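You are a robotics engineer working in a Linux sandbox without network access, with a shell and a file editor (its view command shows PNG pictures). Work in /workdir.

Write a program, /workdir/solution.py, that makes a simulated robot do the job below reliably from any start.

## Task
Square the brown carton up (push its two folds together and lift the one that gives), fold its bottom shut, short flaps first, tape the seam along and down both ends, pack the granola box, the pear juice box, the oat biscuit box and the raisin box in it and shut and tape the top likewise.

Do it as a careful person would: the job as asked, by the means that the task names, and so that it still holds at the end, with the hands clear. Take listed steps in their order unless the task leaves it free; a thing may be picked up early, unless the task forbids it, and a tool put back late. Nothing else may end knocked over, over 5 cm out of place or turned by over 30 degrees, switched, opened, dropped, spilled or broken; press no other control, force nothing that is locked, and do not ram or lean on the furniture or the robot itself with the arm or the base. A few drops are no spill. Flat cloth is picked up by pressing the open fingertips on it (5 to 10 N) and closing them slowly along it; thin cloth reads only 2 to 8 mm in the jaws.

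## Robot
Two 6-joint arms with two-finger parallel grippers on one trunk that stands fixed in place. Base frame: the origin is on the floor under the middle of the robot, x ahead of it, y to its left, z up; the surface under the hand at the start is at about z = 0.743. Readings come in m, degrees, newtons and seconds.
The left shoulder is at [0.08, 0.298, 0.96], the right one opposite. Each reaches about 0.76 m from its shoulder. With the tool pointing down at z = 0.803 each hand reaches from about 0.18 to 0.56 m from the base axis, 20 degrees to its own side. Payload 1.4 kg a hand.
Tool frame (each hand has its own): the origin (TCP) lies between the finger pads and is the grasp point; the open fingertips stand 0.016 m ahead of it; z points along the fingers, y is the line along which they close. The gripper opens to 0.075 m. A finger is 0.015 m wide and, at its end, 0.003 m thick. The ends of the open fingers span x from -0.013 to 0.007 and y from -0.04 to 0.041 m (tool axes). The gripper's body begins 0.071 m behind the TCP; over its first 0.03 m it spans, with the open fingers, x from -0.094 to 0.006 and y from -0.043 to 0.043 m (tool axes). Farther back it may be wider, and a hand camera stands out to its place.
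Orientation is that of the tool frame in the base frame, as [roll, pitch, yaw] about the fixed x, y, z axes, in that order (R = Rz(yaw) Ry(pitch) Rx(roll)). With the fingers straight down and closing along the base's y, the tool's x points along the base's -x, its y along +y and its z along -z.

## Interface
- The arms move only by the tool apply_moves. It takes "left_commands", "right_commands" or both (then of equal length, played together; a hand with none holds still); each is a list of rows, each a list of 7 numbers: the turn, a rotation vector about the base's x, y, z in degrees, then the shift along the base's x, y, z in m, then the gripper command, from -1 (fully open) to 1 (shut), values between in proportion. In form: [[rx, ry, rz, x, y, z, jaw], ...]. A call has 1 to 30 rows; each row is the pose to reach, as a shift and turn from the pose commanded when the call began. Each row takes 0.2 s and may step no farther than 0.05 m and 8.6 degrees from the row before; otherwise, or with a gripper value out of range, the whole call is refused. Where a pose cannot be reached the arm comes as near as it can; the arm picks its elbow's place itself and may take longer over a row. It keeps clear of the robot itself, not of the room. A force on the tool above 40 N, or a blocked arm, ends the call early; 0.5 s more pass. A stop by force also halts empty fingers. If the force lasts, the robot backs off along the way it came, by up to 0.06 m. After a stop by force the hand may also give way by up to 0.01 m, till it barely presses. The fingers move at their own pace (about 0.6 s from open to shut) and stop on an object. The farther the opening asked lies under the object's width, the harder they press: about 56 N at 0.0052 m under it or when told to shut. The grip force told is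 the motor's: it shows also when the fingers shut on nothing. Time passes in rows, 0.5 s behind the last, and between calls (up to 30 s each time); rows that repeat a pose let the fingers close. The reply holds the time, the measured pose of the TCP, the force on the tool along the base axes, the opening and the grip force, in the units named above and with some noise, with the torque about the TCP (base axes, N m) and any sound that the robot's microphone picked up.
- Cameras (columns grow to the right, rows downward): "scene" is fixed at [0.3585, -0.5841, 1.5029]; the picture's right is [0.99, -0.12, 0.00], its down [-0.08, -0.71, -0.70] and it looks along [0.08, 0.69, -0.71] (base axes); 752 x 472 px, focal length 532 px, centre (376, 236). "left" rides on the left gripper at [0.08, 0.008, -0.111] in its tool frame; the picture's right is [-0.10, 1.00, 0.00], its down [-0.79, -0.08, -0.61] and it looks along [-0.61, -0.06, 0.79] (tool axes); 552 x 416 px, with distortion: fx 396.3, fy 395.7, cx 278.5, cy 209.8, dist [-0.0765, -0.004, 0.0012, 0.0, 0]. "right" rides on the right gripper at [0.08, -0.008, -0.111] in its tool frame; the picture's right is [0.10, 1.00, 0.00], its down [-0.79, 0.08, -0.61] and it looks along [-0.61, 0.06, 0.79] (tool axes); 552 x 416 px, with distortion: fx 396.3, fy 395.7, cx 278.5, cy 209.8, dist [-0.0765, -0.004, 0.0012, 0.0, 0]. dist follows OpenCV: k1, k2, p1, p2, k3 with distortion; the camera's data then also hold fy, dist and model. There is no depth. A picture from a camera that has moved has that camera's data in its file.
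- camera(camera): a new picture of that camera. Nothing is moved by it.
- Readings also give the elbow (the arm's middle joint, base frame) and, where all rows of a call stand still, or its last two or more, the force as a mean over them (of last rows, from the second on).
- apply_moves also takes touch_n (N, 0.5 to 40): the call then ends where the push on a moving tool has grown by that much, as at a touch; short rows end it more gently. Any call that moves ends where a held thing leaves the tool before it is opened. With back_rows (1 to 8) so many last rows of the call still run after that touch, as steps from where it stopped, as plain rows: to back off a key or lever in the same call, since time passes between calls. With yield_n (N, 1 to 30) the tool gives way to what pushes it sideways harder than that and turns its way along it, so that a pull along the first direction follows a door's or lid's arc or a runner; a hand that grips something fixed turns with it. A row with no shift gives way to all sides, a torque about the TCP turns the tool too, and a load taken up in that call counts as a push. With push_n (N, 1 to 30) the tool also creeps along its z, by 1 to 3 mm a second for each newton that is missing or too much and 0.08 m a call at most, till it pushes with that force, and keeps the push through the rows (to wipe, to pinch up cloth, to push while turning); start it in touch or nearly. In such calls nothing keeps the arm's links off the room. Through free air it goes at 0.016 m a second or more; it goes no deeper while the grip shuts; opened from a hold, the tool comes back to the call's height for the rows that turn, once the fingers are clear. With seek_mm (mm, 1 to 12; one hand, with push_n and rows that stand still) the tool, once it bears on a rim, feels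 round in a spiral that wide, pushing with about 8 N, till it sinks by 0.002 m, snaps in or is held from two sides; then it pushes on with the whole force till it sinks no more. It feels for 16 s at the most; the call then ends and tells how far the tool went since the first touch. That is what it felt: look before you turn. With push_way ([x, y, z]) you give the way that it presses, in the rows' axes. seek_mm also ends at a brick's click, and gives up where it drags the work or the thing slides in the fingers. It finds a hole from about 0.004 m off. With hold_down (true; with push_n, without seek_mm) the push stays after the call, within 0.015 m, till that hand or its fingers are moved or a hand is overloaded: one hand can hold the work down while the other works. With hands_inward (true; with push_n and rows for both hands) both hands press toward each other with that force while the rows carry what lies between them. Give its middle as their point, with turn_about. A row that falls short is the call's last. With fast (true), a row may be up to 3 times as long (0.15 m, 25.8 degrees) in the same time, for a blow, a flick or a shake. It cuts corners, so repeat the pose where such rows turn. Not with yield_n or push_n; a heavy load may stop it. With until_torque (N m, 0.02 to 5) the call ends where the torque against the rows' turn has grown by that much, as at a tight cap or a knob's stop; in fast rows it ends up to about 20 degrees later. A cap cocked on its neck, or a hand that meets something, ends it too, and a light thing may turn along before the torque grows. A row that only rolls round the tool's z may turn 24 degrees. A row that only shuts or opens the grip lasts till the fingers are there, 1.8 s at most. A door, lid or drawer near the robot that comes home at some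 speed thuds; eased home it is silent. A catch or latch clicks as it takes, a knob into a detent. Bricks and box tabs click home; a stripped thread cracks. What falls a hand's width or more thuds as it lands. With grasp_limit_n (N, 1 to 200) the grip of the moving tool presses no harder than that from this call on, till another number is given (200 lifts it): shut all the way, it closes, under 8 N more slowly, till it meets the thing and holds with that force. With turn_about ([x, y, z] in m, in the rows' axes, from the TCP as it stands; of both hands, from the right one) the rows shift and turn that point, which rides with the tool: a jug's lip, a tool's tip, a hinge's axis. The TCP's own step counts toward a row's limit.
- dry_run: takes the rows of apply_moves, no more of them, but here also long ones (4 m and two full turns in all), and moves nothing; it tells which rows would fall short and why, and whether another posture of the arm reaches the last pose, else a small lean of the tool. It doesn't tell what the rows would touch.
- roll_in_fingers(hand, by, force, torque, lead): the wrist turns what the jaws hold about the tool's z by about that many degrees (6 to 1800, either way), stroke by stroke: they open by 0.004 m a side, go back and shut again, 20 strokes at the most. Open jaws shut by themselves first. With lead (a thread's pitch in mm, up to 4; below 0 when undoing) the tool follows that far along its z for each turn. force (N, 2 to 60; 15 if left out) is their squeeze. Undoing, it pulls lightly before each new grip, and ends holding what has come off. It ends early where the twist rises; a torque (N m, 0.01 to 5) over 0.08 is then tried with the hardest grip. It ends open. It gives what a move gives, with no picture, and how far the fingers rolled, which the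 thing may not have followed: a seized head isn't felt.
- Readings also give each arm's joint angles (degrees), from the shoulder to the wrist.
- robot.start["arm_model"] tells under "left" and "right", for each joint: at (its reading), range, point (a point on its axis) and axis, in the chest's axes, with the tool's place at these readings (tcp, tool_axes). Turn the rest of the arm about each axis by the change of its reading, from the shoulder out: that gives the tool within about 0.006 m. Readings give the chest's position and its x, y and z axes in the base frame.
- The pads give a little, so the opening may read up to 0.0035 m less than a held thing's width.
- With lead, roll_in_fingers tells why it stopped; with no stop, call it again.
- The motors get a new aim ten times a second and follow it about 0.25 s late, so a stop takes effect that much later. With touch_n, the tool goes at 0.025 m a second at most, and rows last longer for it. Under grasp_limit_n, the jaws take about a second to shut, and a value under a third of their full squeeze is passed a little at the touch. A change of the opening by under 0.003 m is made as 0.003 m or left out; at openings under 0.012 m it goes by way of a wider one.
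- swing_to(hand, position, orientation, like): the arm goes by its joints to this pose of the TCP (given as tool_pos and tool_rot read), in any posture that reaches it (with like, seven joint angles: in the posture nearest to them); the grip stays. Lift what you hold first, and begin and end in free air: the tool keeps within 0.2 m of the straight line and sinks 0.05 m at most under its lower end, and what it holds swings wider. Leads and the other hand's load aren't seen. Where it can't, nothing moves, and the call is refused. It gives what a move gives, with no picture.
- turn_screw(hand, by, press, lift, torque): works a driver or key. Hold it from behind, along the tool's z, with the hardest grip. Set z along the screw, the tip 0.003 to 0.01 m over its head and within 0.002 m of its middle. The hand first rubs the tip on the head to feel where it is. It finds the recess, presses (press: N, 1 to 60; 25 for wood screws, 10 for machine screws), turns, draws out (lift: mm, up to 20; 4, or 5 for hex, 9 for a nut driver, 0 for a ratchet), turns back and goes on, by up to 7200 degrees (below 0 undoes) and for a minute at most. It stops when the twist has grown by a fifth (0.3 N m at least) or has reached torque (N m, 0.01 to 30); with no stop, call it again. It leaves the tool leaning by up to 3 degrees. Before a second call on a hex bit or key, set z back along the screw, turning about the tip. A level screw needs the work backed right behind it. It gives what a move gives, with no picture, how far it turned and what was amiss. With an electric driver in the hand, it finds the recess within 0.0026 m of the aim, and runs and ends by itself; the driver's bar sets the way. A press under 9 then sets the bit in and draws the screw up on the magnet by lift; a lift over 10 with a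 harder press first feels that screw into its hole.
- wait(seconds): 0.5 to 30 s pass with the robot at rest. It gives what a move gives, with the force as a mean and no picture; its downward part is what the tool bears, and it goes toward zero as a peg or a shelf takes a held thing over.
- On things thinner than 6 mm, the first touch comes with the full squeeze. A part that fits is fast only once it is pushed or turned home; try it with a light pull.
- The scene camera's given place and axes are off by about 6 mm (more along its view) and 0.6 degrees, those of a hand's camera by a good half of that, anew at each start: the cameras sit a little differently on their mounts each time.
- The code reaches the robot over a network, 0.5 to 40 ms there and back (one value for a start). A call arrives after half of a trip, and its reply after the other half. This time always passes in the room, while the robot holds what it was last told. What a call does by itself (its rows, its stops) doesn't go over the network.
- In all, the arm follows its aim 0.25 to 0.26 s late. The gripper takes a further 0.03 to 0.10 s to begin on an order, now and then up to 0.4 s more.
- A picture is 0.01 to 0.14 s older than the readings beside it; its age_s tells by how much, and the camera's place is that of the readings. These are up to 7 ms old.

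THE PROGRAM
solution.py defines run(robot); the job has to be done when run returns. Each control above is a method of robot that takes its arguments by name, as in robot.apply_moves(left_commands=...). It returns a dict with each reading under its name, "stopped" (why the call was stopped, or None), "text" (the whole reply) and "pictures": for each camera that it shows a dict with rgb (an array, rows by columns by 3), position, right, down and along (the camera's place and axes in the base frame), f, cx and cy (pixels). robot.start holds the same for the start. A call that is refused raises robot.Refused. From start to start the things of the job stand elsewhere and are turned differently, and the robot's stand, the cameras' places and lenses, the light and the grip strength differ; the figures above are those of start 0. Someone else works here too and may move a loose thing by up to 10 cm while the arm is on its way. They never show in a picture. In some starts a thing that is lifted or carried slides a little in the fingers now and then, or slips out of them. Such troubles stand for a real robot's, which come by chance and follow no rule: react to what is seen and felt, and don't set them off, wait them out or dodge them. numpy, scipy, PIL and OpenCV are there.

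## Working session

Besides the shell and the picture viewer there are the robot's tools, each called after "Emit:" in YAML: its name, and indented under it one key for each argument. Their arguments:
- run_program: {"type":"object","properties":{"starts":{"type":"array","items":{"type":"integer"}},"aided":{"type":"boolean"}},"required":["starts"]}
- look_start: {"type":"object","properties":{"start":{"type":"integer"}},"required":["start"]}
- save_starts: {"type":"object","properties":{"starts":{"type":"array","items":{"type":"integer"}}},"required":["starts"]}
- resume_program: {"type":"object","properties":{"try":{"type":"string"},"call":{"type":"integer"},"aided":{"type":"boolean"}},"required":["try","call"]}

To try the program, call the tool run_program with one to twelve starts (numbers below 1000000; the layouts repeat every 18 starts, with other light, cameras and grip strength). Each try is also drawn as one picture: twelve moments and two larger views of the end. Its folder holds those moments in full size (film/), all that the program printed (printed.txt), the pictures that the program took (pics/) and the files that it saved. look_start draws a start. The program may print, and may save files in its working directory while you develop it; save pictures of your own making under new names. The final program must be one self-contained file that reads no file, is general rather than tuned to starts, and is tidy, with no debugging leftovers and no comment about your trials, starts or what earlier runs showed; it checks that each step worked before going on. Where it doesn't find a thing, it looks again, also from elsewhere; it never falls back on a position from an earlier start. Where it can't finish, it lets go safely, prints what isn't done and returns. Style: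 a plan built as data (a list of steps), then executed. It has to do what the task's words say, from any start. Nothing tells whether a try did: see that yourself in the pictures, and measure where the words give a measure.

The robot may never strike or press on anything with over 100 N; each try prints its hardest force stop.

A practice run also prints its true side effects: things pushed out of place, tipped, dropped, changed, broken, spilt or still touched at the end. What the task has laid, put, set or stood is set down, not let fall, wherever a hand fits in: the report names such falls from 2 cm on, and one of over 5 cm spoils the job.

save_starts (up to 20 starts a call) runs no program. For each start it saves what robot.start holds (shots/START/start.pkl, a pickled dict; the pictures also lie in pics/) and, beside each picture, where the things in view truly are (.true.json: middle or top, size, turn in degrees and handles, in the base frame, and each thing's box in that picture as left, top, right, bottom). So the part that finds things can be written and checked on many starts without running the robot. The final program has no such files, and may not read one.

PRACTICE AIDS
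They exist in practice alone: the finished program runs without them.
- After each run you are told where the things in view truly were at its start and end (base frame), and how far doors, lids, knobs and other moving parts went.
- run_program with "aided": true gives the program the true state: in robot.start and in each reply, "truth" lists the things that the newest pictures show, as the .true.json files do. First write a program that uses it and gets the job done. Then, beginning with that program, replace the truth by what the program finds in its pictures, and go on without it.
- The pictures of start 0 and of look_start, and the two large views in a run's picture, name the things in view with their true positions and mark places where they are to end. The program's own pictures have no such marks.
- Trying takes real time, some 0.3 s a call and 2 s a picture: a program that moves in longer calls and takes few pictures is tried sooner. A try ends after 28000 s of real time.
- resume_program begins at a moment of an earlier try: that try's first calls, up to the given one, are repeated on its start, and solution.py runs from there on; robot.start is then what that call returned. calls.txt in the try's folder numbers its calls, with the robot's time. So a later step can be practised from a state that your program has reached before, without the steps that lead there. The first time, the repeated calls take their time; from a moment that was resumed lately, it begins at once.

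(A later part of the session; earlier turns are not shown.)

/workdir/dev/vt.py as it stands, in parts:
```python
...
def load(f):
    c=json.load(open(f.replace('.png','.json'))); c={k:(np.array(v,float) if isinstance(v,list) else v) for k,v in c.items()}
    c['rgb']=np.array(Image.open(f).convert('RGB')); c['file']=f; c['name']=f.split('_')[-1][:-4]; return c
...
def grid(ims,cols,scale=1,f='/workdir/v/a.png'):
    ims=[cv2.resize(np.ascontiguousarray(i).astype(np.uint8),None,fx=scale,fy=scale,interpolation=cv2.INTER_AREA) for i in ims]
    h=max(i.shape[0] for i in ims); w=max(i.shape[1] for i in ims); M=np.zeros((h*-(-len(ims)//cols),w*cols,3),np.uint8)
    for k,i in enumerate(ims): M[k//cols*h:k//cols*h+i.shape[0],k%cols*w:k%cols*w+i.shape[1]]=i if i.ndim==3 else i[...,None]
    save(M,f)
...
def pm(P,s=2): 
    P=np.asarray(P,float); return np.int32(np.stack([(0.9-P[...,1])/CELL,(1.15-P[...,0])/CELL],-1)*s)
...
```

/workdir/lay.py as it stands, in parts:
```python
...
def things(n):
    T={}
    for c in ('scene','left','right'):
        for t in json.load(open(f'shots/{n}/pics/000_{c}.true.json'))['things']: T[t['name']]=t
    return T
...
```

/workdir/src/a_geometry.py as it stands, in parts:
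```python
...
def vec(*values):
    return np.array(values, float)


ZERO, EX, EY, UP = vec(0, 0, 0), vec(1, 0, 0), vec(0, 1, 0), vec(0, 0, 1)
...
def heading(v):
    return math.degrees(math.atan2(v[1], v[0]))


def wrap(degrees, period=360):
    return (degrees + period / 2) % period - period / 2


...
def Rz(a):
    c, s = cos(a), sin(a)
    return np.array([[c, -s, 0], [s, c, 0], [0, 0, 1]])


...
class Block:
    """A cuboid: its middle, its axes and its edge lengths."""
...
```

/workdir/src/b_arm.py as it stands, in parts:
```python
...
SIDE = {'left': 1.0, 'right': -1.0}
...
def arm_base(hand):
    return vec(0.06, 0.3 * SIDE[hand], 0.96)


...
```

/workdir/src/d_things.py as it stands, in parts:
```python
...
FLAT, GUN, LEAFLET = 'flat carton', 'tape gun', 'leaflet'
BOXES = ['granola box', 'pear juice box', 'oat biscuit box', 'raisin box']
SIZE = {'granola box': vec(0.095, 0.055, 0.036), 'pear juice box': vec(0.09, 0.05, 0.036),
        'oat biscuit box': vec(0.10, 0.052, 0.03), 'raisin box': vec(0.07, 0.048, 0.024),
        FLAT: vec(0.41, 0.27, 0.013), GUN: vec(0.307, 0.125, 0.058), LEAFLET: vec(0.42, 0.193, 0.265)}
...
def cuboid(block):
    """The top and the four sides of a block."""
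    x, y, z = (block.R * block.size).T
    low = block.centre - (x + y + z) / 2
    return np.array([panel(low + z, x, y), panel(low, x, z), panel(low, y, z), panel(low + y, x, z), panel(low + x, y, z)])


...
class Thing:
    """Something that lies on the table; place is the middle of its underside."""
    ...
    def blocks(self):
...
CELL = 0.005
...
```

```bash
cd /workdir
cat dev/f1.py; echo ------; cat dev/f3.py; echo ------; cat dev/f4.py; echo ------; cat dev/f6.py; echo -----; cat dev/e8.py
```

```text
PAD=vec(0.006,0,0.012)
def slant(az,el,roll): return Rz(az)@Ry(90+el)@Rz(roll)
def axes(z,x): z=unit(z); x=unit(x-z*(x@z)); return np.stack([x,np.cross(z,x),z],1)
ZT=0.731
TABLE=Block(vec(0.6,0,ZT-0.1),np.eye(3),vec(2,2,0.2)); LEAF=Block(vec(0.734,-0.142,0.863),Rz(-84),vec(0.42,0.193,0.265))
def main(b):
    t=b.api.T['brown carton']; c=vec(*t['centre'][:2],ZT); yaw=t['yaw']
    obs=[Block(vec(0.6,0,ZT-0.06),np.eye(3),vec(2,2,0.2)),LEAF]
    def ends(c,yaw,F,th=2,gap=0,down=0):
        X=Rz(yaw)@EX; Z=Rz(yaw)@EY; A=c-X*(0.122+gap); C=c+X*(0.122+gap+0.17*cos(th))+UP*0.17*sin(th); d=unit(A-C)
        return dict(left=Aim(A,slant(yaw+25,42,-70),-X*(d@X)*F-UP*(F>0)),right=Aim(C-UP*0.006,from_rotvec(-Z*min(25,-8+th*0.35))@from_rotvec(X*th*0.15)@Rz(15+max(0,th-60)*0.2)@axes(-UP,-X),d*F-UP*down,PAD))
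    def seq(L): return {h:[x[h] for x in L] for h in SIDE}
    e=ends(c,yaw,0,gap=0.03)
    for h in SIDE: b.travel(h,e[h].shifted(UP*0.07),obs,0)
    b.move(**{h:e[h].shifted(UP*0.02) for h in e},rest=0); b.move(**seq([e]+[ends(c,yaw,F) for F in (0,1,2,3,5,8)]),step=0.005)
    c=vec(0.45,-0.13,ZT); yaw=-90
    b.move(**ends(c,yaw,8),step=0.015); angles(b)
    b.move(**seq([ends(c,yaw,F,th) for F,th in ((10,8),(20,8),(25,8),(28,8),(30,8))]),rest=3,step=0.01); angles(b)
    b.move(**seq([ends(c,yaw,F,th) for F,th in ((26,12),(20,16),(15,22),(11,30),(8,40),(7,50),(6,60),(5,70),(5,80),(5,90),(4,100))]),step=0.012); angles(b)
    X=Rz(yaw)@EX
    b.move(left=[b.aim('left').shifted(-X*0.03),b.aim('left').shifted(-X*0.15+UP*0.18)])
    b.move(right=[ends(c-X*0.01*i,yaw,0,th,down=7)['right'] for i,th in enumerate((105,112,120,130,140))],step=0.012,rest=25); angles(b)
    b.move(right=[ends(c-X*0.04,yaw,0,th)['right'] for th in (135,120,105,90,70)],step=0.02)
    b.move(right=b.aim('right').shifted(X*0.05+UP*0.03)); angles(b); mark(b,'square')
    t=b.api.T['brown carton back bottom flap']; X=-vec(*t['axis'])*np.sign(t['axis'][1]); yaw=heading(X); Z=Rz(yaw)@EY
    g=vec(*t['centre'])-Z*0.02-X*0.06
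    def R(p,yaw): return Rz(yaw+90)@Ry(p)@Rx(-30)@Rz(-90)
    box=Block(vec(*t['centre'])+Z*0.093-UP*0.085,Rz(yaw),vec(0.29,0.27,0.175))
    b.travel('right',Aim(g-Z*0.05+UP*0.008,R(110,yaw),point=ZERO),[TABLE,LEAF,box],0.05)
    b.api.verbose=True
    b.move(right=Aim(g,R(103,yaw),point=ZERO),step=0.015); angles(b,'right','scene')
    b.grip(right=0); mark(b,'pinched')
    e=vec(0.475,-0.01,ZT+0.25)
    for k in np.linspace(0,1,5)[1:]:
        p=g+(e-g)*k*k; p[2]=ZT+0.25*sin(70*k)+0.174*cos(70*k)
        b.move(right=Aim(p,R(103+66*k,yaw+(-90-yaw)*k),point=ZERO),turn=6,rest=0); angles(b)
    b.move(right=Aim(e+EX*0.02,R(169,-90),point=ZERO),step=0.008,rest=2); angles(b)
    b.grip(right=0.05); angles(b)
    b.move(right=Aim(e+vec(0,-0.05,0.06),R(160,-90),point=ZERO)); angles(b)
------
def seq(L): return {h:[x[h] for x in L] for h in L[0]}
C3=vec(0.418,-0.069,0.918)
def long(a,r=0.068,out=0.004,F=0):
    o={}
    for h,s,R in (('left',1,slant(-72,28+a*0.2,0)),('right',-1,slant(60,40+a*0.1,0))):
        n=s*EX*cos(a)+UP*sin(a); u=UP*cos(a)-s*EX*sin(a)
        o[h]=Aim(C3+s*EX*0.087+u*r+n*out,R,-n*F)
    return o
ROLLER=vec(0.141,-0.05,0); TG=Ry(170)@Rz(180); PG=vec(-0.06,-0.0185,-0.004)
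def gunR(m_az,phi):
    m=Rz(m_az)@EX; x=-cos(phi)*UP+sin(phi)*m; y=-sin(phi)*UP-cos(phi)*m
    return np.stack([x,y,np.cross(x,y)],1)
def gun_aim(p,m_az,phi,F=ZERO): return Aim(p,gunR(m_az,phi)@TG,F,TG.T@(ROLLER-PG))
def hold_gun(b,T,P):
    a=b.arms['right']; a.weight=4.0; a.weight_at=T.T@(vec(0.02,0,0)-P)
    a.load_balls=np.array([[*(T.T@(vec(x,y,0)-P)),r] for x,y,r in ((.032,.0075,.06),(.125,-.04,.04),(-.13,-.0185,.025),(-.08,-.0185,.025))])
def drop_gun(b):
    a=b.arms['right']; a.weight=0; a.load_balls=np.zeros((0,4))
OBS=[TABLE,LEAF,Block(vec(0.415,-0.071,0.856),np.eye(3),vec(0.18,0.26,0.25))]
def stiffen(b,*hands,gain=0.6):
    for h in hands:
        arm=b.arms[h]; arm.trim=np.clip(arm.trim+gain*(arm.q-inverse(h,*b.pose(h))[0]),-vec(2,2,2,6,6,3),vec(2,2,2,6,6,3))
def main(b):
    obs=[TABLE,LEAF,Block(vec(0.415,-0.071,0.866),np.eye(3),vec(0.18,0.26,0.272))]
    b.move(**{h:b.aim(h).shifted(UP*0.08+EY*SIDE[h]*0.03) for h in SIDE})
    for h in SIDE: b.travel(h,replace(long(0,out=0.03)[h].shifted(UP*0.05),R=slant(-60*SIDE[h],22 if h=="left" else 45,0)),obs,0)
    b.move(**long(0,out=0.03),step=0.02,rest=0)
    b.move(**long(0,out=0.012),step=0.02,rest=0); angles(b)
    b.api.verbose=True
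    for a in (3,10,20,32,45,60,75,88):
        b.move(**long(a,F=5.5),step=0.008); angles(b,'left','scene'); stiffen(b,'left','right')
    for arm in b.arms.values(): arm.trim*=0.5
    b.move(**long(90,F=10),rest=12); angles(b,'left','right','scene'); mark(b,'held')
    b.api.verbose=False
    for arm in b.arms.values(): arm.trim*=0
    b.move(**seq([long(a) for a in range(90,10,-15)])); angles(b,'left','right','scene')
    b.move(**{h:b.aim(h).shifted(UP*0.04+EY*SIDE[h]*0.04) for h in SIDE}); mark(b,'folded')
    c=vec(0.617,-0.509,ZT+0.029); G=Rz(-29); PN=PG-EX*0.02; TN=Ry(170)
    b.travel('right',Aim(c+G@PN+UP*0.09,G@Ry(160),point=ZERO),OBS,0.06); b.picture('right'); t=b.api.T.get('red tape gun'); print(t)
    if 'red tape gun' in b.api.fresh: c=vec(*t['centre'][:2],ZT+0.029); G=Rz(t['yaw'])
    g=Aim(c+G@PN,G@TN,point=ZERO)
    b.move(right=[g.shifted(UP*0.04),g],step=0.015); b.grip(right=0); print(b.opening('right')); hold_gun(b,TN,PN)
    G=Rz(55); e=Aim(vec(0.39,-0.51,g.p[2]),G@TN,point=ZERO)
    b.move(right=[g.shifted(UP*0.025),e.shifted(UP*0.025)],step=0.025); b.move(right=e,step=0.008); drop_gun(b); b.grip(right=0.06)
    b.move(right=e.shifted(UP*0.08)); b.picture('right'); t=b.api.T.get('red tape gun'); print(t); c=e.p-G@PN
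    if 'red tape gun' in b.api.fresh: c=vec(*t['centre'][:2],ZT+0.029); G=Rz(t['yaw'])
    g=Aim(c+G@PG,G@TG,point=ZERO)
    b.travel('right',g.shifted(UP*0.08),OBS+[Block(c,G,vec(.31,.13,.06))]); b.picture('right')
    b.move(right=g,step=0.015); b.grip(right=0); print(b.opening('right')); hold_gun(b,TG,PG); b.picture('right')
    b.move(right=g.shifted(UP*0.08),step=0.02)
    b.travel('right',gun_aim(C3+vec(0,-0.2,0.05),90,0),OBS); angles(b,'right','scene'); print(b.api.T['red tape gun'])
    l=Aim(C3+vec(0,0.085,0.002),slant(-90,55,0))
    b.travel('left',l.shifted(UP*0.08),OBS,0.075); b.move(left=[l.shifted(UP*0.025,-UP*10),l.shifted(ZERO,-UP*18)],step=0.01); angles(b,'left','right','scene')
------
C4=vec(0.433,-0.063,0.9195); AZ=97; M=Rz(AZ)@EX; RR=0.0125
def on(s,phi,F=0,off=0):
    """s: along seam from the right corner (<0 on right wall); corner arcs by tuple"""
    if isinstance(s,tuple): e,a=s; n=UP*cos(a)+M*sin(a); p=C4+M*0.1235*e
    elif s<0: n=-M; p=C4-M*0.1235+UP*s
    elif s<=0.247: n=UP; p=C4+M*(s-0.1235)
    else: n=M; p=C4+M*0.1235-UP*(s-0.247)
    return gun_aim(p+n*(RR+off),AZ,phi,-n*F)
def rep(b,*cams):
    angles(b,*cams); T=b.api.T
    for n,t in T.items():
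        if 'tape' in n and n!='red tape gun': print('    ',t)
def main(b):
    b.move(right=[on(-0.001,30,off=0.05),on(-0.05,40,off=0.03)]); b.settle('right'); rep(b,'left','scene')
    b.api.verbose=True
    b.move(right=on(-0.05,40,5),step=0.006,rest=4); rep(b,'left','scene')
    b.move(right=on(-0.002,40,5),step=0.006); rep(b,'left','scene')
    b.move(right=[on((-1,-a),40-(90-a)*0.35,5) for a in (60,30,0)],step=0.006); rep(b,'left','scene')
    b.move(right=on(0.06,0,6),step=0.006); rep(b,'left','scene')
    b.move(right=on(0.12,0,6),step=0.006); rep(b,'left','scene')
------
def seq(L): return {h:[x[h] for x in L] for h in L[0]}
C6=vec(0.415,-0.071,0.914)
def stiffen(b,*hands,gain=0.6):
    for h in hands:
        arm=b.arms[h]; arm.trim=np.clip(arm.trim+gain*(arm.q-inverse(h,*b.pose(h))[0]),-vec(2,2,2,6,6,3),vec(2,2,2,6,6,3))
def thumb(a,psi=20,out=0.005,F=0,u=0.05,op=0.075,Fx=0,el=27):
    o={}; r=0.066-0.017*min(1,a/100)
    for h,s in SIDE.items():
        n=s*EY*cos(a)+UP*sin(a); d=UP*cos(a)-s*EY*sin(a)
        o[h]=Aim(C6+EX*(u-0.087)+s*EY*0.122+d*r+n*out,slant(-s*68,el,-s*psi),-n*F+EX*Fx,vec(-0.003,s*(op/2+0.002),0.014))
    return o
def main(b):
    obs=[TABLE,LEAF,Block(vec(0.415,-0.071,0.866),np.eye(3),vec(0.19,0.26,0.28))]
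    for h in SIDE: b.travel(h,thumb(0,out=0.06)[h],obs,0.075)
    angles(b,'left','right','scene')
    b.move(**thumb(0,out=0.012),step=0.015,rest=0)
    b.api.verbose=True
    for a in (20,60,108): b.move(**seq([thumb(a-20,F=4),thumb(a,F=5)]),step=0.01); angles(b,'left','scene')
    mark(b,'down')
    for psi,op in ((45,0.075),(70,0.075),(85,0.065),(100,0.05)):
        for arm in b.arms.values(): arm.opening=op
        b.move(**thumb(108,psi,F=7,op=op,Fx=2),step=0.01,turn=5); angles(b,'left','scene')
    b.api.wait(seconds=2); angles(b,'left','right','scene'); mark(b,'rolled')
    b.move(**{h:b.aim(h).shifted(-b.aim(h).R[:,2]*0.10) for h in SIDE},step=0.01); angles(b,'left','right','scene')
-----
U=V(0,0,1)
def side(h,yaw,pit,gam=30):
    s=SIDE[h]
    return Rz(yaw+90)@Ry(pit)@Rx(s*(90-gam))@Rz(-s*90)
def both(c,yaw,pit,half,*jaw):
    X=Rz(yaw)@V(1,0,0)
    return {h:(*tip(c-SIDE[h]*X*half,side(h,yaw,pit)),*jaw) for h in SIDE}
def squeeze(b,yaw,F):
    X=Rz(yaw)@V(1,0,0)
    for h in SIDE:
        p,R=b.aim(h); b.bias[h]=push_bias(h,b.want[h],SIDE[h]*X*F,p+R@TIP)
def main(b):
    c=V(0.4145,-0.090,0.83); yaw=-102
    b.go(**both(c+U*0.10,yaw,140,0.19,-1),free=True)
    b.go(**both(c,yaw,118,0.17))
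    b.go(**both(c,yaw,118,0.122),step=0.015)
    squeeze(b,yaw,6); b.go(**both(c,yaw,118,0.122),hold=3)
    b.pic('left','right','scene'); print(angles(b.last_pic))
    e=V(0.43,-0.04,0.731+0.135)
    for k in np.linspace(0,1,5)[1:]:
        squeeze(b,yaw+12*k,6)
        b.go(**both(c+(e-c)*k+U*(0.05*math.sin(k*math.pi)+0.02*k),yaw+12*k,118+90*k,0.122),turn=6,hold=0)
        b.pic('scene'); print(angles(b.last_pic))
    b.go(**both(e,-90,208,0.122),step=0.01,hold=2); b.pic('scene'); print(angles(b.last_pic))
    squeeze(b,-90,0)
    b.go(**both(e,-90,208,0.16),step=0.015); b.pic('left','right','scene'); print(angles(b.last_pic))
```

```bash
cd /workdir && cat dev/vt.py; echo -----; cat dev/g1.py; echo ----; cat lay.py; echo; cat sc.py; cat mont.py; ls runs
```

```text
# offline vision tools on top of src
import sys,json,glob,pickle,os
exec(''.join(open(f).read() for f in sorted(glob.glob('/workdir/src/[a-y]_*.py'))))
from PIL import Image
np.set_printoptions(precision=3,suppress=True,linewidth=170)
def load(f):
    c=json.load(open(f.replace('.png','.json'))); c={k:(np.array(v,float) if isinstance(v,list) else v) for k,v in c.items()}
    c['rgb']=np.array(Image.open(f).convert('RGB')); c['file']=f; c['name']=f.split('_')[-1][:-4]; return c
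def pics(d):
    F=[f for f in sorted(glob.glob(d+'/pics/*png'),key=lambda f:int(os.path.basename(f).split('_')[0])) if '/000_' not in f]; L=pickle.load(open(d+'/pics.pkl','rb'))
    F=F[-len(L):]
    return [(f,)+tuple(l) for f,l in zip(F,L)]
def proj(cam,P):
    P=np.asarray(P,float)-cam['position']; z=P@cam['along']; x=P@cam['right']/z; y=P@cam['down']/z
    if 'dist' in cam:
        k1,k2,p1,p2,k3=cam['dist']; r=np.minimum(x*x+y*y,2.5); g=1+k1*r+k2*r*r
        x,y=x*g+2*p1*x*y+p2*(r+2*x*x), y*g+p1*(r+2*y*y)+2*p2*x*y
    return np.stack([cam['cx']+cam['f']*x,cam['cy']+cam.get('fy',cam['f'])*y],-1)
def save(a,f='/workdir/v/a.png'): Image.fromarray(np.ascontiguousarray(a).astype(np.uint8)).save(f)
def grid(ims,cols,scale=1,f='/workdir/v/a.png'):
    ims=[cv2.resize(np.ascontiguousarray(i).astype(np.uint8),None,fx=scale,fy=scale,interpolation=cv2.INTER_AREA) for i in ims]
    h=max(i.shape[0] for i in ims); w=max(i.shape[1] for i in ims); M=np.zeros((h*-(-len(ims)//cols),w*cols,3),np.uint8)
    for k,i in enumerate(ims): M[k//cols*h:k//cols*h+i.shape[0],k%cols*w:k%cols*w+i.shape[1]]=i if i.ndim==3 else i[...,None]
    save(M,f)
def corners(t): return vec(*t['centre'])+(np.array([(a,b,c) for a in(-.5,.5) for b in(-.5,.5) for c in(-.5,.5)])*t['size'])@Rz(t['yaw']).T
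def line(im,c,a,b,col=(255,0,255),n=8):
    P=np.linspace(a,b,n)
    if ((P-c['position'])@c['along']).min()<0.03: return
    cv2.polylines(im,[np.round((proj(c,P)-0.5)*8).astype(np.int32)],False,col,1,cv2.LINE_AA,3)
def draw_box(im,c,t,col=(255,0,255)):
    C=corners(t)
    for i in range(8):
        for k in (1,2,4):
            if not i&k: line(im,c,C[i],C[i+k],col)
def box_panels(t):
    C=corners(t); return np.array([C[list(i)] for i in ((1,5,7,3),(0,1,3,2),(4,5,7,6),(0,4,5,1),(2,6,7,3))])
def flat_panels(t,z):
    R=Rz(t['yaw']); c=vec(*t['centre'][:2],z)
    return np.array([panel(c+R@vec(-.119,-.132,.007),R@vec(.166,0,.005),R@vec(0,.264,0)),panel(c+R@vec(.054,-.1355,.013),R@vec(.236,0,0),R@vec(0,.271,0))])
def draw(im,v,panels,err=None,col=(0,255,255)):
    for p in panels:
        P=np.concatenate([np.linspace(p[i],p[(i+1)%4],14) for i in range(4)]); pl=v.pose(err)[0] if err is not None else v.place
        ok=~behind(panels,pl,P); U=np.round(np.clip(v.project(P,err),-3000,3000)*8).astype(int)
        for i in range(len(P)-1):
            if ok[i] and ok[i+1]: cv2.line(im,tuple(U[i]),tuple(U[i+1]),col,1,cv2.LINE_AA,3)
    return im
def pm(P,s=2): 
    P=np.asarray(P,float); return np.int32(np.stack([(0.9-P[...,1])/CELL,(1.15-P[...,0])/CELL],-1)*s)
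def plan_img(views,z,s=2):
    cells=cv2.resize(PLAN,None,fx=s,fy=s)+z*UP; A=np.zeros(cells.shape); N=np.zeros(cells.shape[:2])+1e-6
    for v in views:
        m=v.shows(cells); A+=m[...,None]*sample(v.rgb,v.project(cells)); N+=m
    return np.ascontiguousarray((A/N[...,None])[::-1,::-1].astype(np.uint8))
def draw_plan(im,things,hull,s=2):
    for t in things.values():
        for b in t.blocks(): cv2.polylines(im,[pm(cuboid(b)[0],s)],True,(0,255,255))
        if t.name==LEAFLET: cv2.polylines(im,[pm(t.panels()[0],s)],True,(0,255,255))
        cv2.line(im,tuple(pm(t.place,s)),tuple(pm(t.at(0.06*EX),s)),(255,0,255))
    if hull is not None: cv2.polylines(im,[pm(cuboid(hull)[0],s)],True,(0,255,0))
    return im
def mkview(f,op,balls=None):
    c=load(f); v=View(c['name'],c,op,balls); v.rgb=c['rgb']; v.file=f; return v
def errs(things,T):
    o=[]
    for n,t in things.items():
        x=T.get({FLAT:'brown carton',GUN:'red tape gun'}.get(n,n))
        if x is None: o.append(n[:4]+' ?'); continue
        c=vec(*x['centre'])+Rz(x['yaw'])@EX*0.085*(n==FLAT); o.append('%s %.0f,%.0f,%.0f'%(n[:4],*(t.place-c)[:2]*1000,wrap(t.yaw-x['yaw'],180 if 'box' in n else 360)))
    return ' | '.join(o)+' | z %.0f'%((t.place[2]-next(x['foot_top_z'][0] for n,x in T.items() if 'box' in n))*1000)

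def balls_for(cam,Q,ops):
    o=[]
    for h in SIDE:
        if h!=cam:
            c,r=arm_balls(h,Q[h],hand_balls(ops[h])); o.append(np.c_[c,r])
    return np.vstack(o)
def shot_views(n):
    s=pickle.load(open(f'shots/{n}/start.pkl','rb')); Q={h:inverse(h,vec(*s[h+'_tool_pos']),Rotation.from_euler('xyz',s[h+'_tool_rot'],degrees=True).as_matrix())[0] for h in SIDE}
    return [mkview(f'shots/{n}/pics/000_{c}.png',0.075,balls_for(c,Q,dict(left=.075,right=.075))) for c in ('scene','left','right')]
-----
def slant(az,el,roll): return Rz(az)@Ry(90+el)@Rz(roll)
def joints(b,**goal):
    n=max(math.ceil(np.max(np.abs(q-b.arms[h].q)/vec(5,6,7,7,7,8))) for h,q in goal.items())
    b.play({h:[Aim(*forward(h,b.arms[h].q+(q-b.arms[h].q)*(k+1)/n),point=ZERO) for k in range(n)] for h,q in goal.items()},rest=3)
def main(b):
    for h in SIDE: b.arms[h].opening=0
    joints(b,**{h:vec(b.arms[h].q[0]*0.5,-8,103,85,0,0) for h in SIDE})
    for l,r in ((30,45),(0,15),(-30,-20),(-60,-55)):
        joints(b,left=vec(l,-8,103,85,0,0),right=vec(r,-8,103,85,0,0)); b.picture('left'); b.picture('right')
    joints(b,left=vec(-42,-10,75,85,0,0),right=vec(32,-10,75,85,0,0)); b.picture('left'); b.picture('right'); b.picture('scene')
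    t=b.api.T['brown carton back wall']; p=vec(*t['centre']); zt=next(t['foot_top_z'][0] for n,t in b.api.T.items() if 'box' in n)
    X=vec(*b.api.T['brown carton left wall']['centre'])-p; p=p+X*0.3
    az=heading(p-arm_base('right')); a=Aim(vec(p[0],p[1],0.80),slant(az,70,0))
    b.travel('right',a,[]); b.settle('right'); o=[]
    for z in (0.77,0.745,0.735,0.72,0.705):
        b.move(right=Aim(vec(p[0],p[1],z),a.R),step=0.005,rest=2); o.append(round((b.place('right')[2]-zt)*1000,1))
    print('table',zt,o)
----
import json,sys,glob,numpy as np
def things(n):
    T={}
    for c in ('scene','left','right'):
        for t in json.load(open(f'shots/{n}/pics/000_{c}.true.json'))['things']: T[t['name']]=t
    return T
if __name__=='__main__':
  for n in sorted((int(x.split('/')[1]) for x in glob.glob('shots/*')),key=lambda n:(n%18,n)):
    T=things(n); o=[]
    for k in ('brown carton','granola box','pear juice box','oat biscuit box','raisin box','red tape gun'):
        t=T.get(k); o.append('%s %5.2f %5.2f %4d'%(k[:3],*t['centre'][:2],t['yaw']) if t else k[:3]+' '*17)
    print('%3d'%n,' | '.join(o))

import sys,glob
from PIL import Image,ImageDraw
# sc.py cam cols scale l t r b [slice] : crops of the latest run's pictures
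d=sorted(glob.glob('runs/*'))[-1]; F=sorted(glob.glob(d+'/pics/*_%s.png'%sys.argv[1])); c=int(sys.argv[2]); s=float(sys.argv[3]); B=list(map(int,sys.argv[4:8]))
if len(sys.argv)>8: F=eval('F[%s]'%sys.argv[8])
w,h=int((B[2]-B[0])*s),int((B[3]-B[1])*s); M=Image.new('RGB',(w*c,h*-(-len(F)//c)))
for i,f in enumerate(F):
    im=Image.open(f).convert('RGB').crop(B).resize((w,h),Image.LANCZOS); ImageDraw.Draw(im).text((2,2),f.split('/')[-1][:3],fill='yellow'); M.paste(im,(i%c*w,i//c*h))
M.save('v/a.png')
import sys
from PIL import Image, ImageDraw
def mont(files, out, cols=3, scale=1.0):
    ims=[Image.open(f).convert('RGB') for f in files]
    w=int(max(i.width for i in ims)*scale); h=int(max(i.height for i in ims)*scale)
    rows=(len(ims)+cols-1)//cols
    M=Image.new('RGB',(w*cols,h*rows))
    for k,i in enumerate(ims):
        j=i.resize((int(i.width*scale),int(i.height*scale)),Image.LANCZOS)
        ImageDraw.Draw(j).text((3,3),'/'.join(files[k].split('/')[-3:]),fill=(255,255,0))
        M.paste(j,((k%cols)*w,(k//cols)*h))
    M.save(out)
if __name__=='__main__':
    mont(sys.argv[4:],sys.argv[1],int(sys.argv[2]),float(sys.argv[3]))
002_start6
003_start6
004_start6
005_start6
006_start6
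007_start6
008_start6
009_start14
010_start14
011_start14
012_start14
013_start14
014_start14
015_start14
016_start14
017_start14
018_start14
019_start4
020_start14
021_start14
022_start14
023_start14
024_start14
025_start14
026_start14
027_start14
028_start14
029_start14
030_start14
031_start14
032_start14
033_start14
034_start14
035_start14
036_start14
037_start14
043_start0
043_start19
043_start3
043_start92
044_start8
```

View /workdir/start0/pics/000_scene.png

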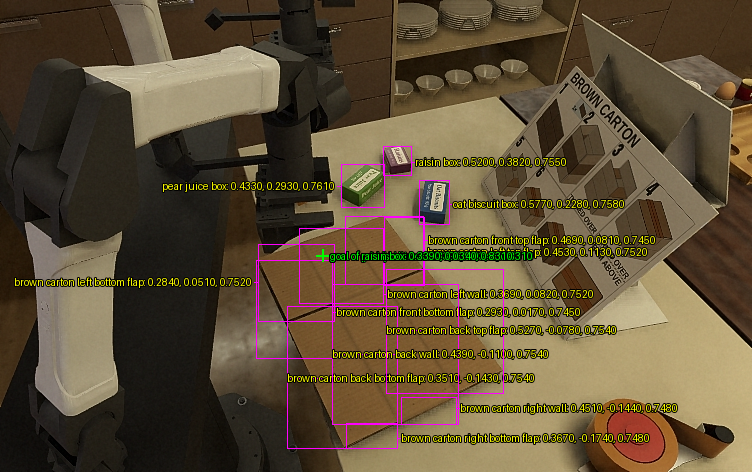

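```bash
cd /workdir && cat > /tmp/l.py <<'E'
exec(open('dev/vt.py').read())
from lay import things
M=pickle.load(open('dev/maps.pkl','rb'))
V=[0,1,19,2,92,3,21,4,58,5,23,6,7,25,8,9,10,11,29,12,13,14,15,16,106,17,89,24]
ims=[]
for n in V:
    T=things(n); o=[]
    for k in BOXES:
        t=T.get(k)
        if not t: o.append(k[:3]+' ?'); continue
        d=vec(*t['centre'])-arm_base('left'); r=np.hypot(*d[:2]); e=vec(*t['centre'])-arm_base('right')
        if r>.5 or r<.25: o.append('%s %.2f/%d'%(k[:3],r,wrap(t['yaw']-heading(d),180))+(' (R %.2f)'%np.hypot(*e[:2]) if np.hypot(*e[:2])<r+.03 else ''))
    print(n,' '.join(o))
    th,tab,_=M[n]; s=1.5; im=np.full((int(250*s),int(380*s),3),255,np.uint8)
    cv2.fillPoly(im,[pm(cuboid(tab)[0],s)],(225,225,200))
    def rect(c,yaw,l,w,col,t=1): cv2.polylines(im,[pm(cuboid(Block(vec(c[0],c[1],0),Rz(yaw),vec(l,w,0)))[0],s)],True,col,t)
    t=T['brown carton']; c=vec(*t['centre'])+Rz(t['yaw'])@EX*.085; rect(c,t['yaw'],.41,.27,(150,90,20),2)
    for k,col in zip(BOXES,((230,160,0),(0,160,0),(0,0,255),(160,0,160))):
        if k in T: rect(T[k]['centre'],T[k]['yaw'],*SIZE[k][:2],col,2)
    for k in (GUN,LEAFLET):
        x=th.get(k)
        if k==GUN and 'red tape gun' in T: x=Thing(GUN,vec(*T['red tape gun']['centre']),T['red tape gun']['yaw'])
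        if x is None: continue
        if k==GUN:
            for b in x.blocks(): cv2.polylines(im,[pm(cuboid(b)[0],s)],True,(255,0,0))
        else: rect(x.place,x.yaw,.42,.193,(0,0,0))
    rect((.43,-.06),90,.244,.174,(0,200,200)); rect((.45,-.15),135,.244,.174,(0,200,200))
    for h in SIDE: cv2.circle(im,tuple(pm(arm_base(h),s)),int(.5/CELL*s),(170,170,170)); cv2.circle(im,tuple(pm(arm_base(h),s)),4,(0,0,0),-1)
    im=np.ascontiguousarray(im[25:,60:-20]); cv2.putText(im,str(n),(4,22),0,0.8,(0,0,0),2); ims.append(im)
grid(ims,5,0.75)
E
PYTHONPATH=. python3 /tmp/l.py
```

```text
Traceback (most recent call last):
  File "/tmp/l.py", line 1, in <module>
    exec(open('dev/vt.py').read())
    ~~~~^^^^^^^^^^^^^^^^^^^^^^^^^^
  File "<string>", line 3, in <module>
  File "<string>", line 5, in <module>
ModuleNotFoundError: No module named 'cv2'
```

View /workdir/v/a.png

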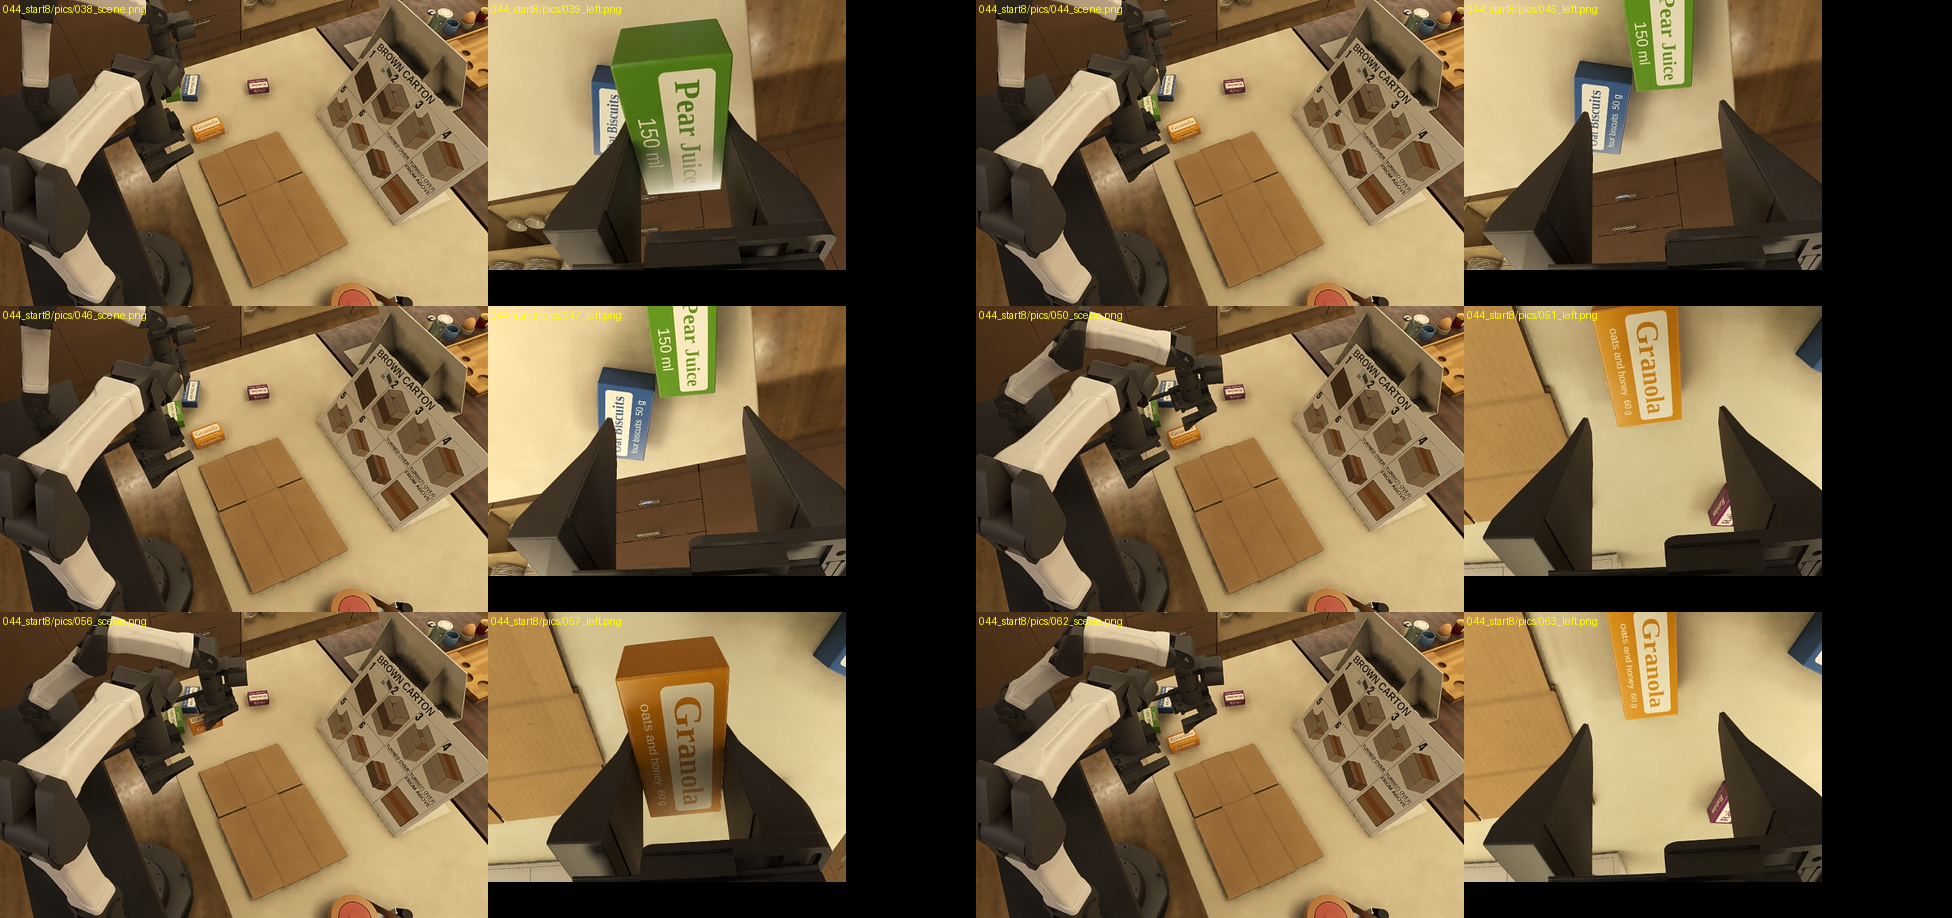

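```bash
cd /workdir && sed -i '1a sys.path.insert(0,"/workdir")' /tmp/l.py && python3 /tmp/l.py
```

```text
0 gra 0.24/-65 oat 0.52/80Traceback (most recent call last):
  File "/tmp/l.py", line 16, in <module>
    cv2.fillPoly(im,[pm(cuboid(tab)[0],s)],(225,225,200))
                        ~~~~~~^^^^^
  File "<string>", line 598, in cuboid
AttributeError: 'dict' object has no attribute 'R'
```

View /workdir/v/a.png

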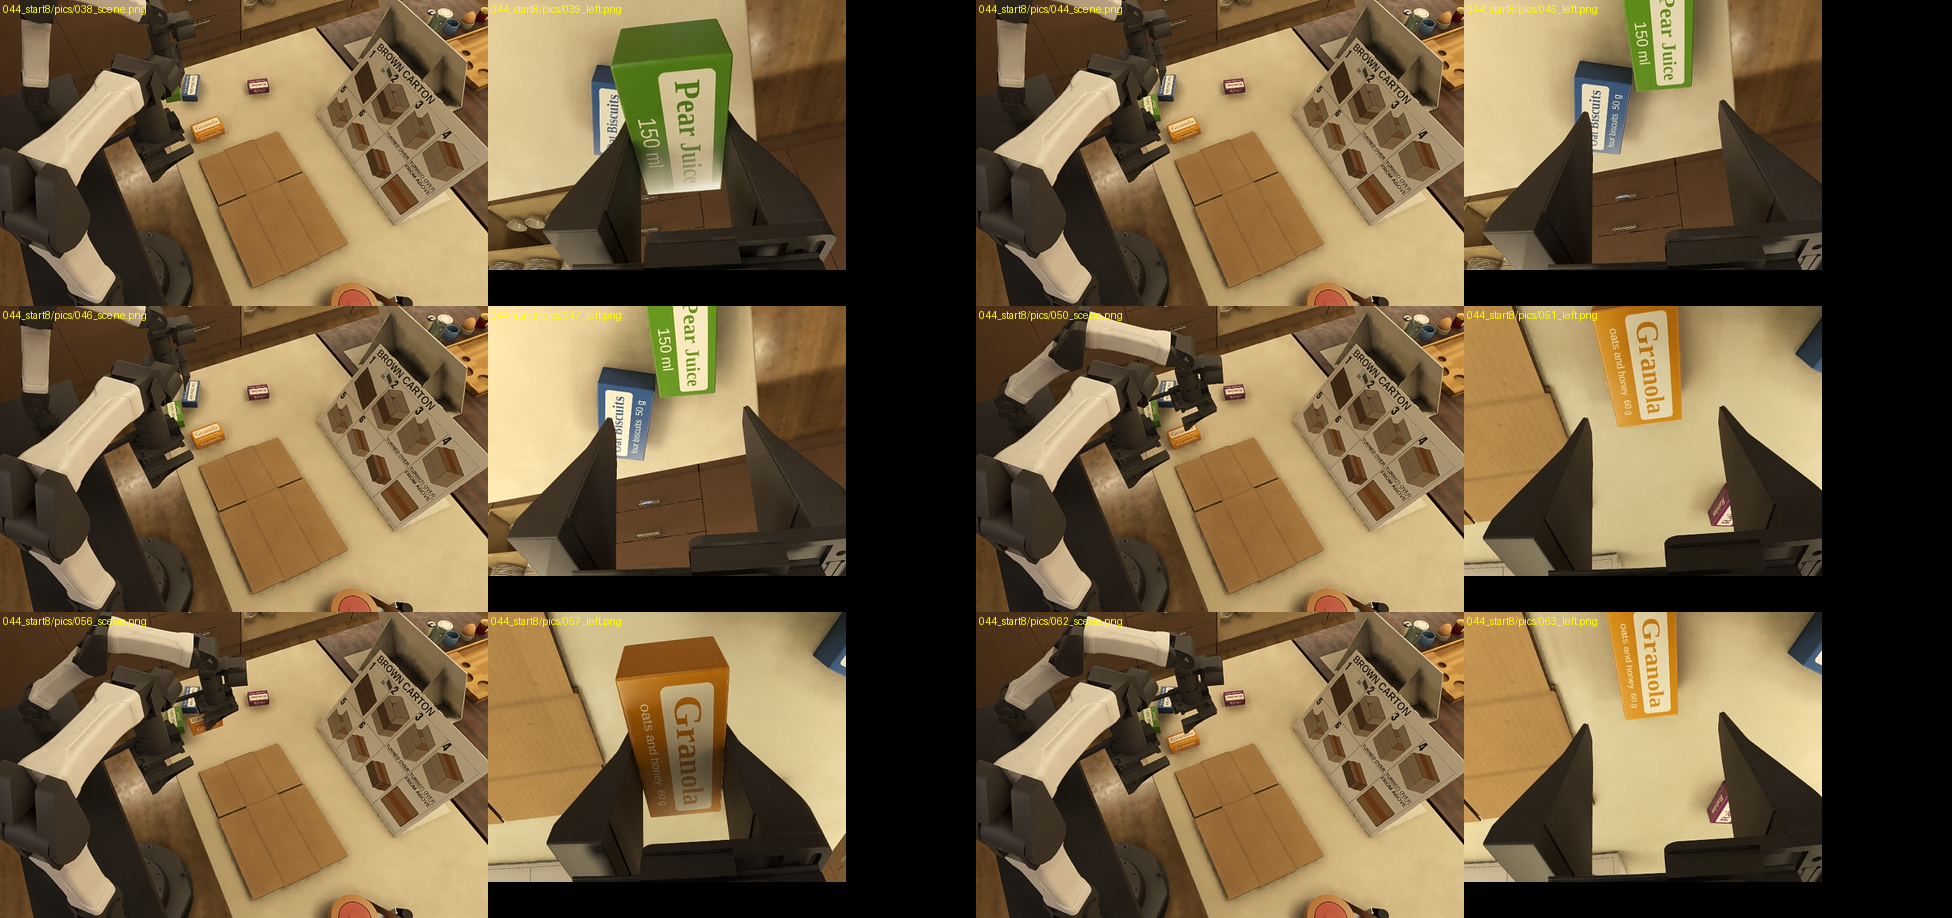

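```bash
cd /workdir && python3 - <<'E'
import pickle
M=pickle.load(open('dev/maps.pkl','rb')); print(M[0][0], M[0][1])
E
sed -i 's/th,tab,_=M\[n\];/th,tab,_=M[n]; tab=Block(**tab); th={k:(Thing(**v) if isinstance(v,dict) else Thing(k,*v)) for k,v in th.items()};/; s/,89,24\]/,89]/' /tmp/l.py && python3 /tmp/l.py
```

```text
{'granola box': (array([0.29848934, 0.31310473, 0.74144938]), np.float64(117.29935288144804)), 'pear juice box': (array([0.43681486, 0.29089579, 0.74202703]), np.float64(46.6728374440074)), 'oat biscuit box': (array([0.58009416, 0.2227607 , 0.74240387]), np.float64(72.37828869133651)), 'raisin box': (array([0.52406329, 0.37879352, 0.74233381]), np.float64(95.59158078439016)), 'flat carton': (array([ 0.41024212, -0.03460043,  0.74357321]), np.float64(-70.52956392656655)), 'tape gun': (array([ 0.71691458, -0.33630043,  0.7413924 ]), np.float64(23.503961592484103)), 'leaflet': (array([0.81057153, 0.08674621, 0.74133046]), np.float64(-85.62718262444531))} {'centre': array([0.61123414, 0.0699487 , 0.64144938]), 'R': array([[ 0.97029573, -0.2419219 ,  0.        ],
       [ 0.2419219 ,  0.97029573,  0.        ],
       [ 0.        ,  0.        ,  1.        ]]), 'size': array([0.68, 1.02, 0.2 ])}
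0 gra 0.24/-65 oat 0.52/80
1 oat 0.58/22 rai 0.57/-5
19 oat 0.57/45 (R 0.46)
2 oat 0.63/46 (R 0.66) rai 0.58/-66
92 gra 0.51/69 oat 0.67/44 (R 0.70) rai 0.63/-67Traceback (most recent call last):
  File "/tmp/l.py", line 15, in <module>
    th,tab,_=M[n]; tab=Block(**tab); th={k:(Thing(**v) if isinstance(v,dict) else Thing(k,*v)) for k,v in th.items()}; s=1.5; im=np.full((int(250*s),int(380*s),3),255,np.uint8)
             ~^^^
KeyError: 92
```

```bash
cd /workdir && sed -i 's/^    th,tab,_=M/    if n not in M: continue\n    th,tab,_=M/' /tmp/l.py && python3 /tmp/l.py
```

```text
0 gra 0.24/-65 oat 0.52/80
1 oat 0.58/22 rai 0.57/-5
19 oat 0.57/45 (R 0.46)
2 oat 0.63/46 (R 0.66) rai 0.58/-66
92 gra 0.51/69 oat 0.67/44 (R 0.70) rai 0.63/-67
3 oat 0.71/23 (R 0.62) rai 0.62/-51 (R 0.52)
21 oat 0.67/15 (R 0.68) rai 0.58/-60 (R 0.58)
4 pea 0.50/72 oat 0.65/-15 (R 0.58) rai 0.64/-71Traceback (most recent call last):
  File "/tmp/l.py", line 19, in <module>
    t=T['brown carton']; c=vec(*t['centre'])+Rz(t['yaw'])@EX*.085; rect(c,t['yaw'],.41,.27,(150,90,20),2)
      ~^^^^^^^^^^^^^^^^
KeyError: 'brown carton'
```

```bash
cd /workdir && sed -i "s/^    t=T\['brown carton'\]; c=.*/    rect(th[FLAT].place,th[FLAT].yaw,.41,.27,(150,90,20),2)/" /tmp/l.py && python3 /tmp/l.py | tail -n +9
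```

```text
58 oat 0.52/-21 rai 0.53/-80
5 oat 0.59/89
23 gra 0.54/-56 (R 0.46) pea 0.51/-53 oat 0.72/-79 (R 0.68) rai 0.59/-55
6 
7 gra 0.22/6 pea 0.18/46 rai 0.50/0
25 oat 0.61/54 rai 0.72/6
8 oat 0.56/60 rai 0.66/-9
9 pea 0.18/34
10 rai 0.51/-86
11 gra 0.69/38 (R 0.71) oat 0.68/-5 (R 0.62)
29 gra 0.57/67 oat 0.61/24
12 oat 0.51/-60
13 pea 0.50/87
14 pea 0.25/-36 oat 0.55/-87
15 pea 0.51/26 oat 0.52/-54 (R 0.47) rai 0.63/60 (R 0.64)
16 oat 0.64/11 rai 0.67/-29 (R 0.56)
106 oat 0.58/3 rai 0.58/-35 (R 0.57)
17 
89 pea 0.56/-20 oat 0.64/11 (R 0.53) rai 0.66/51 (R 0.65)
```

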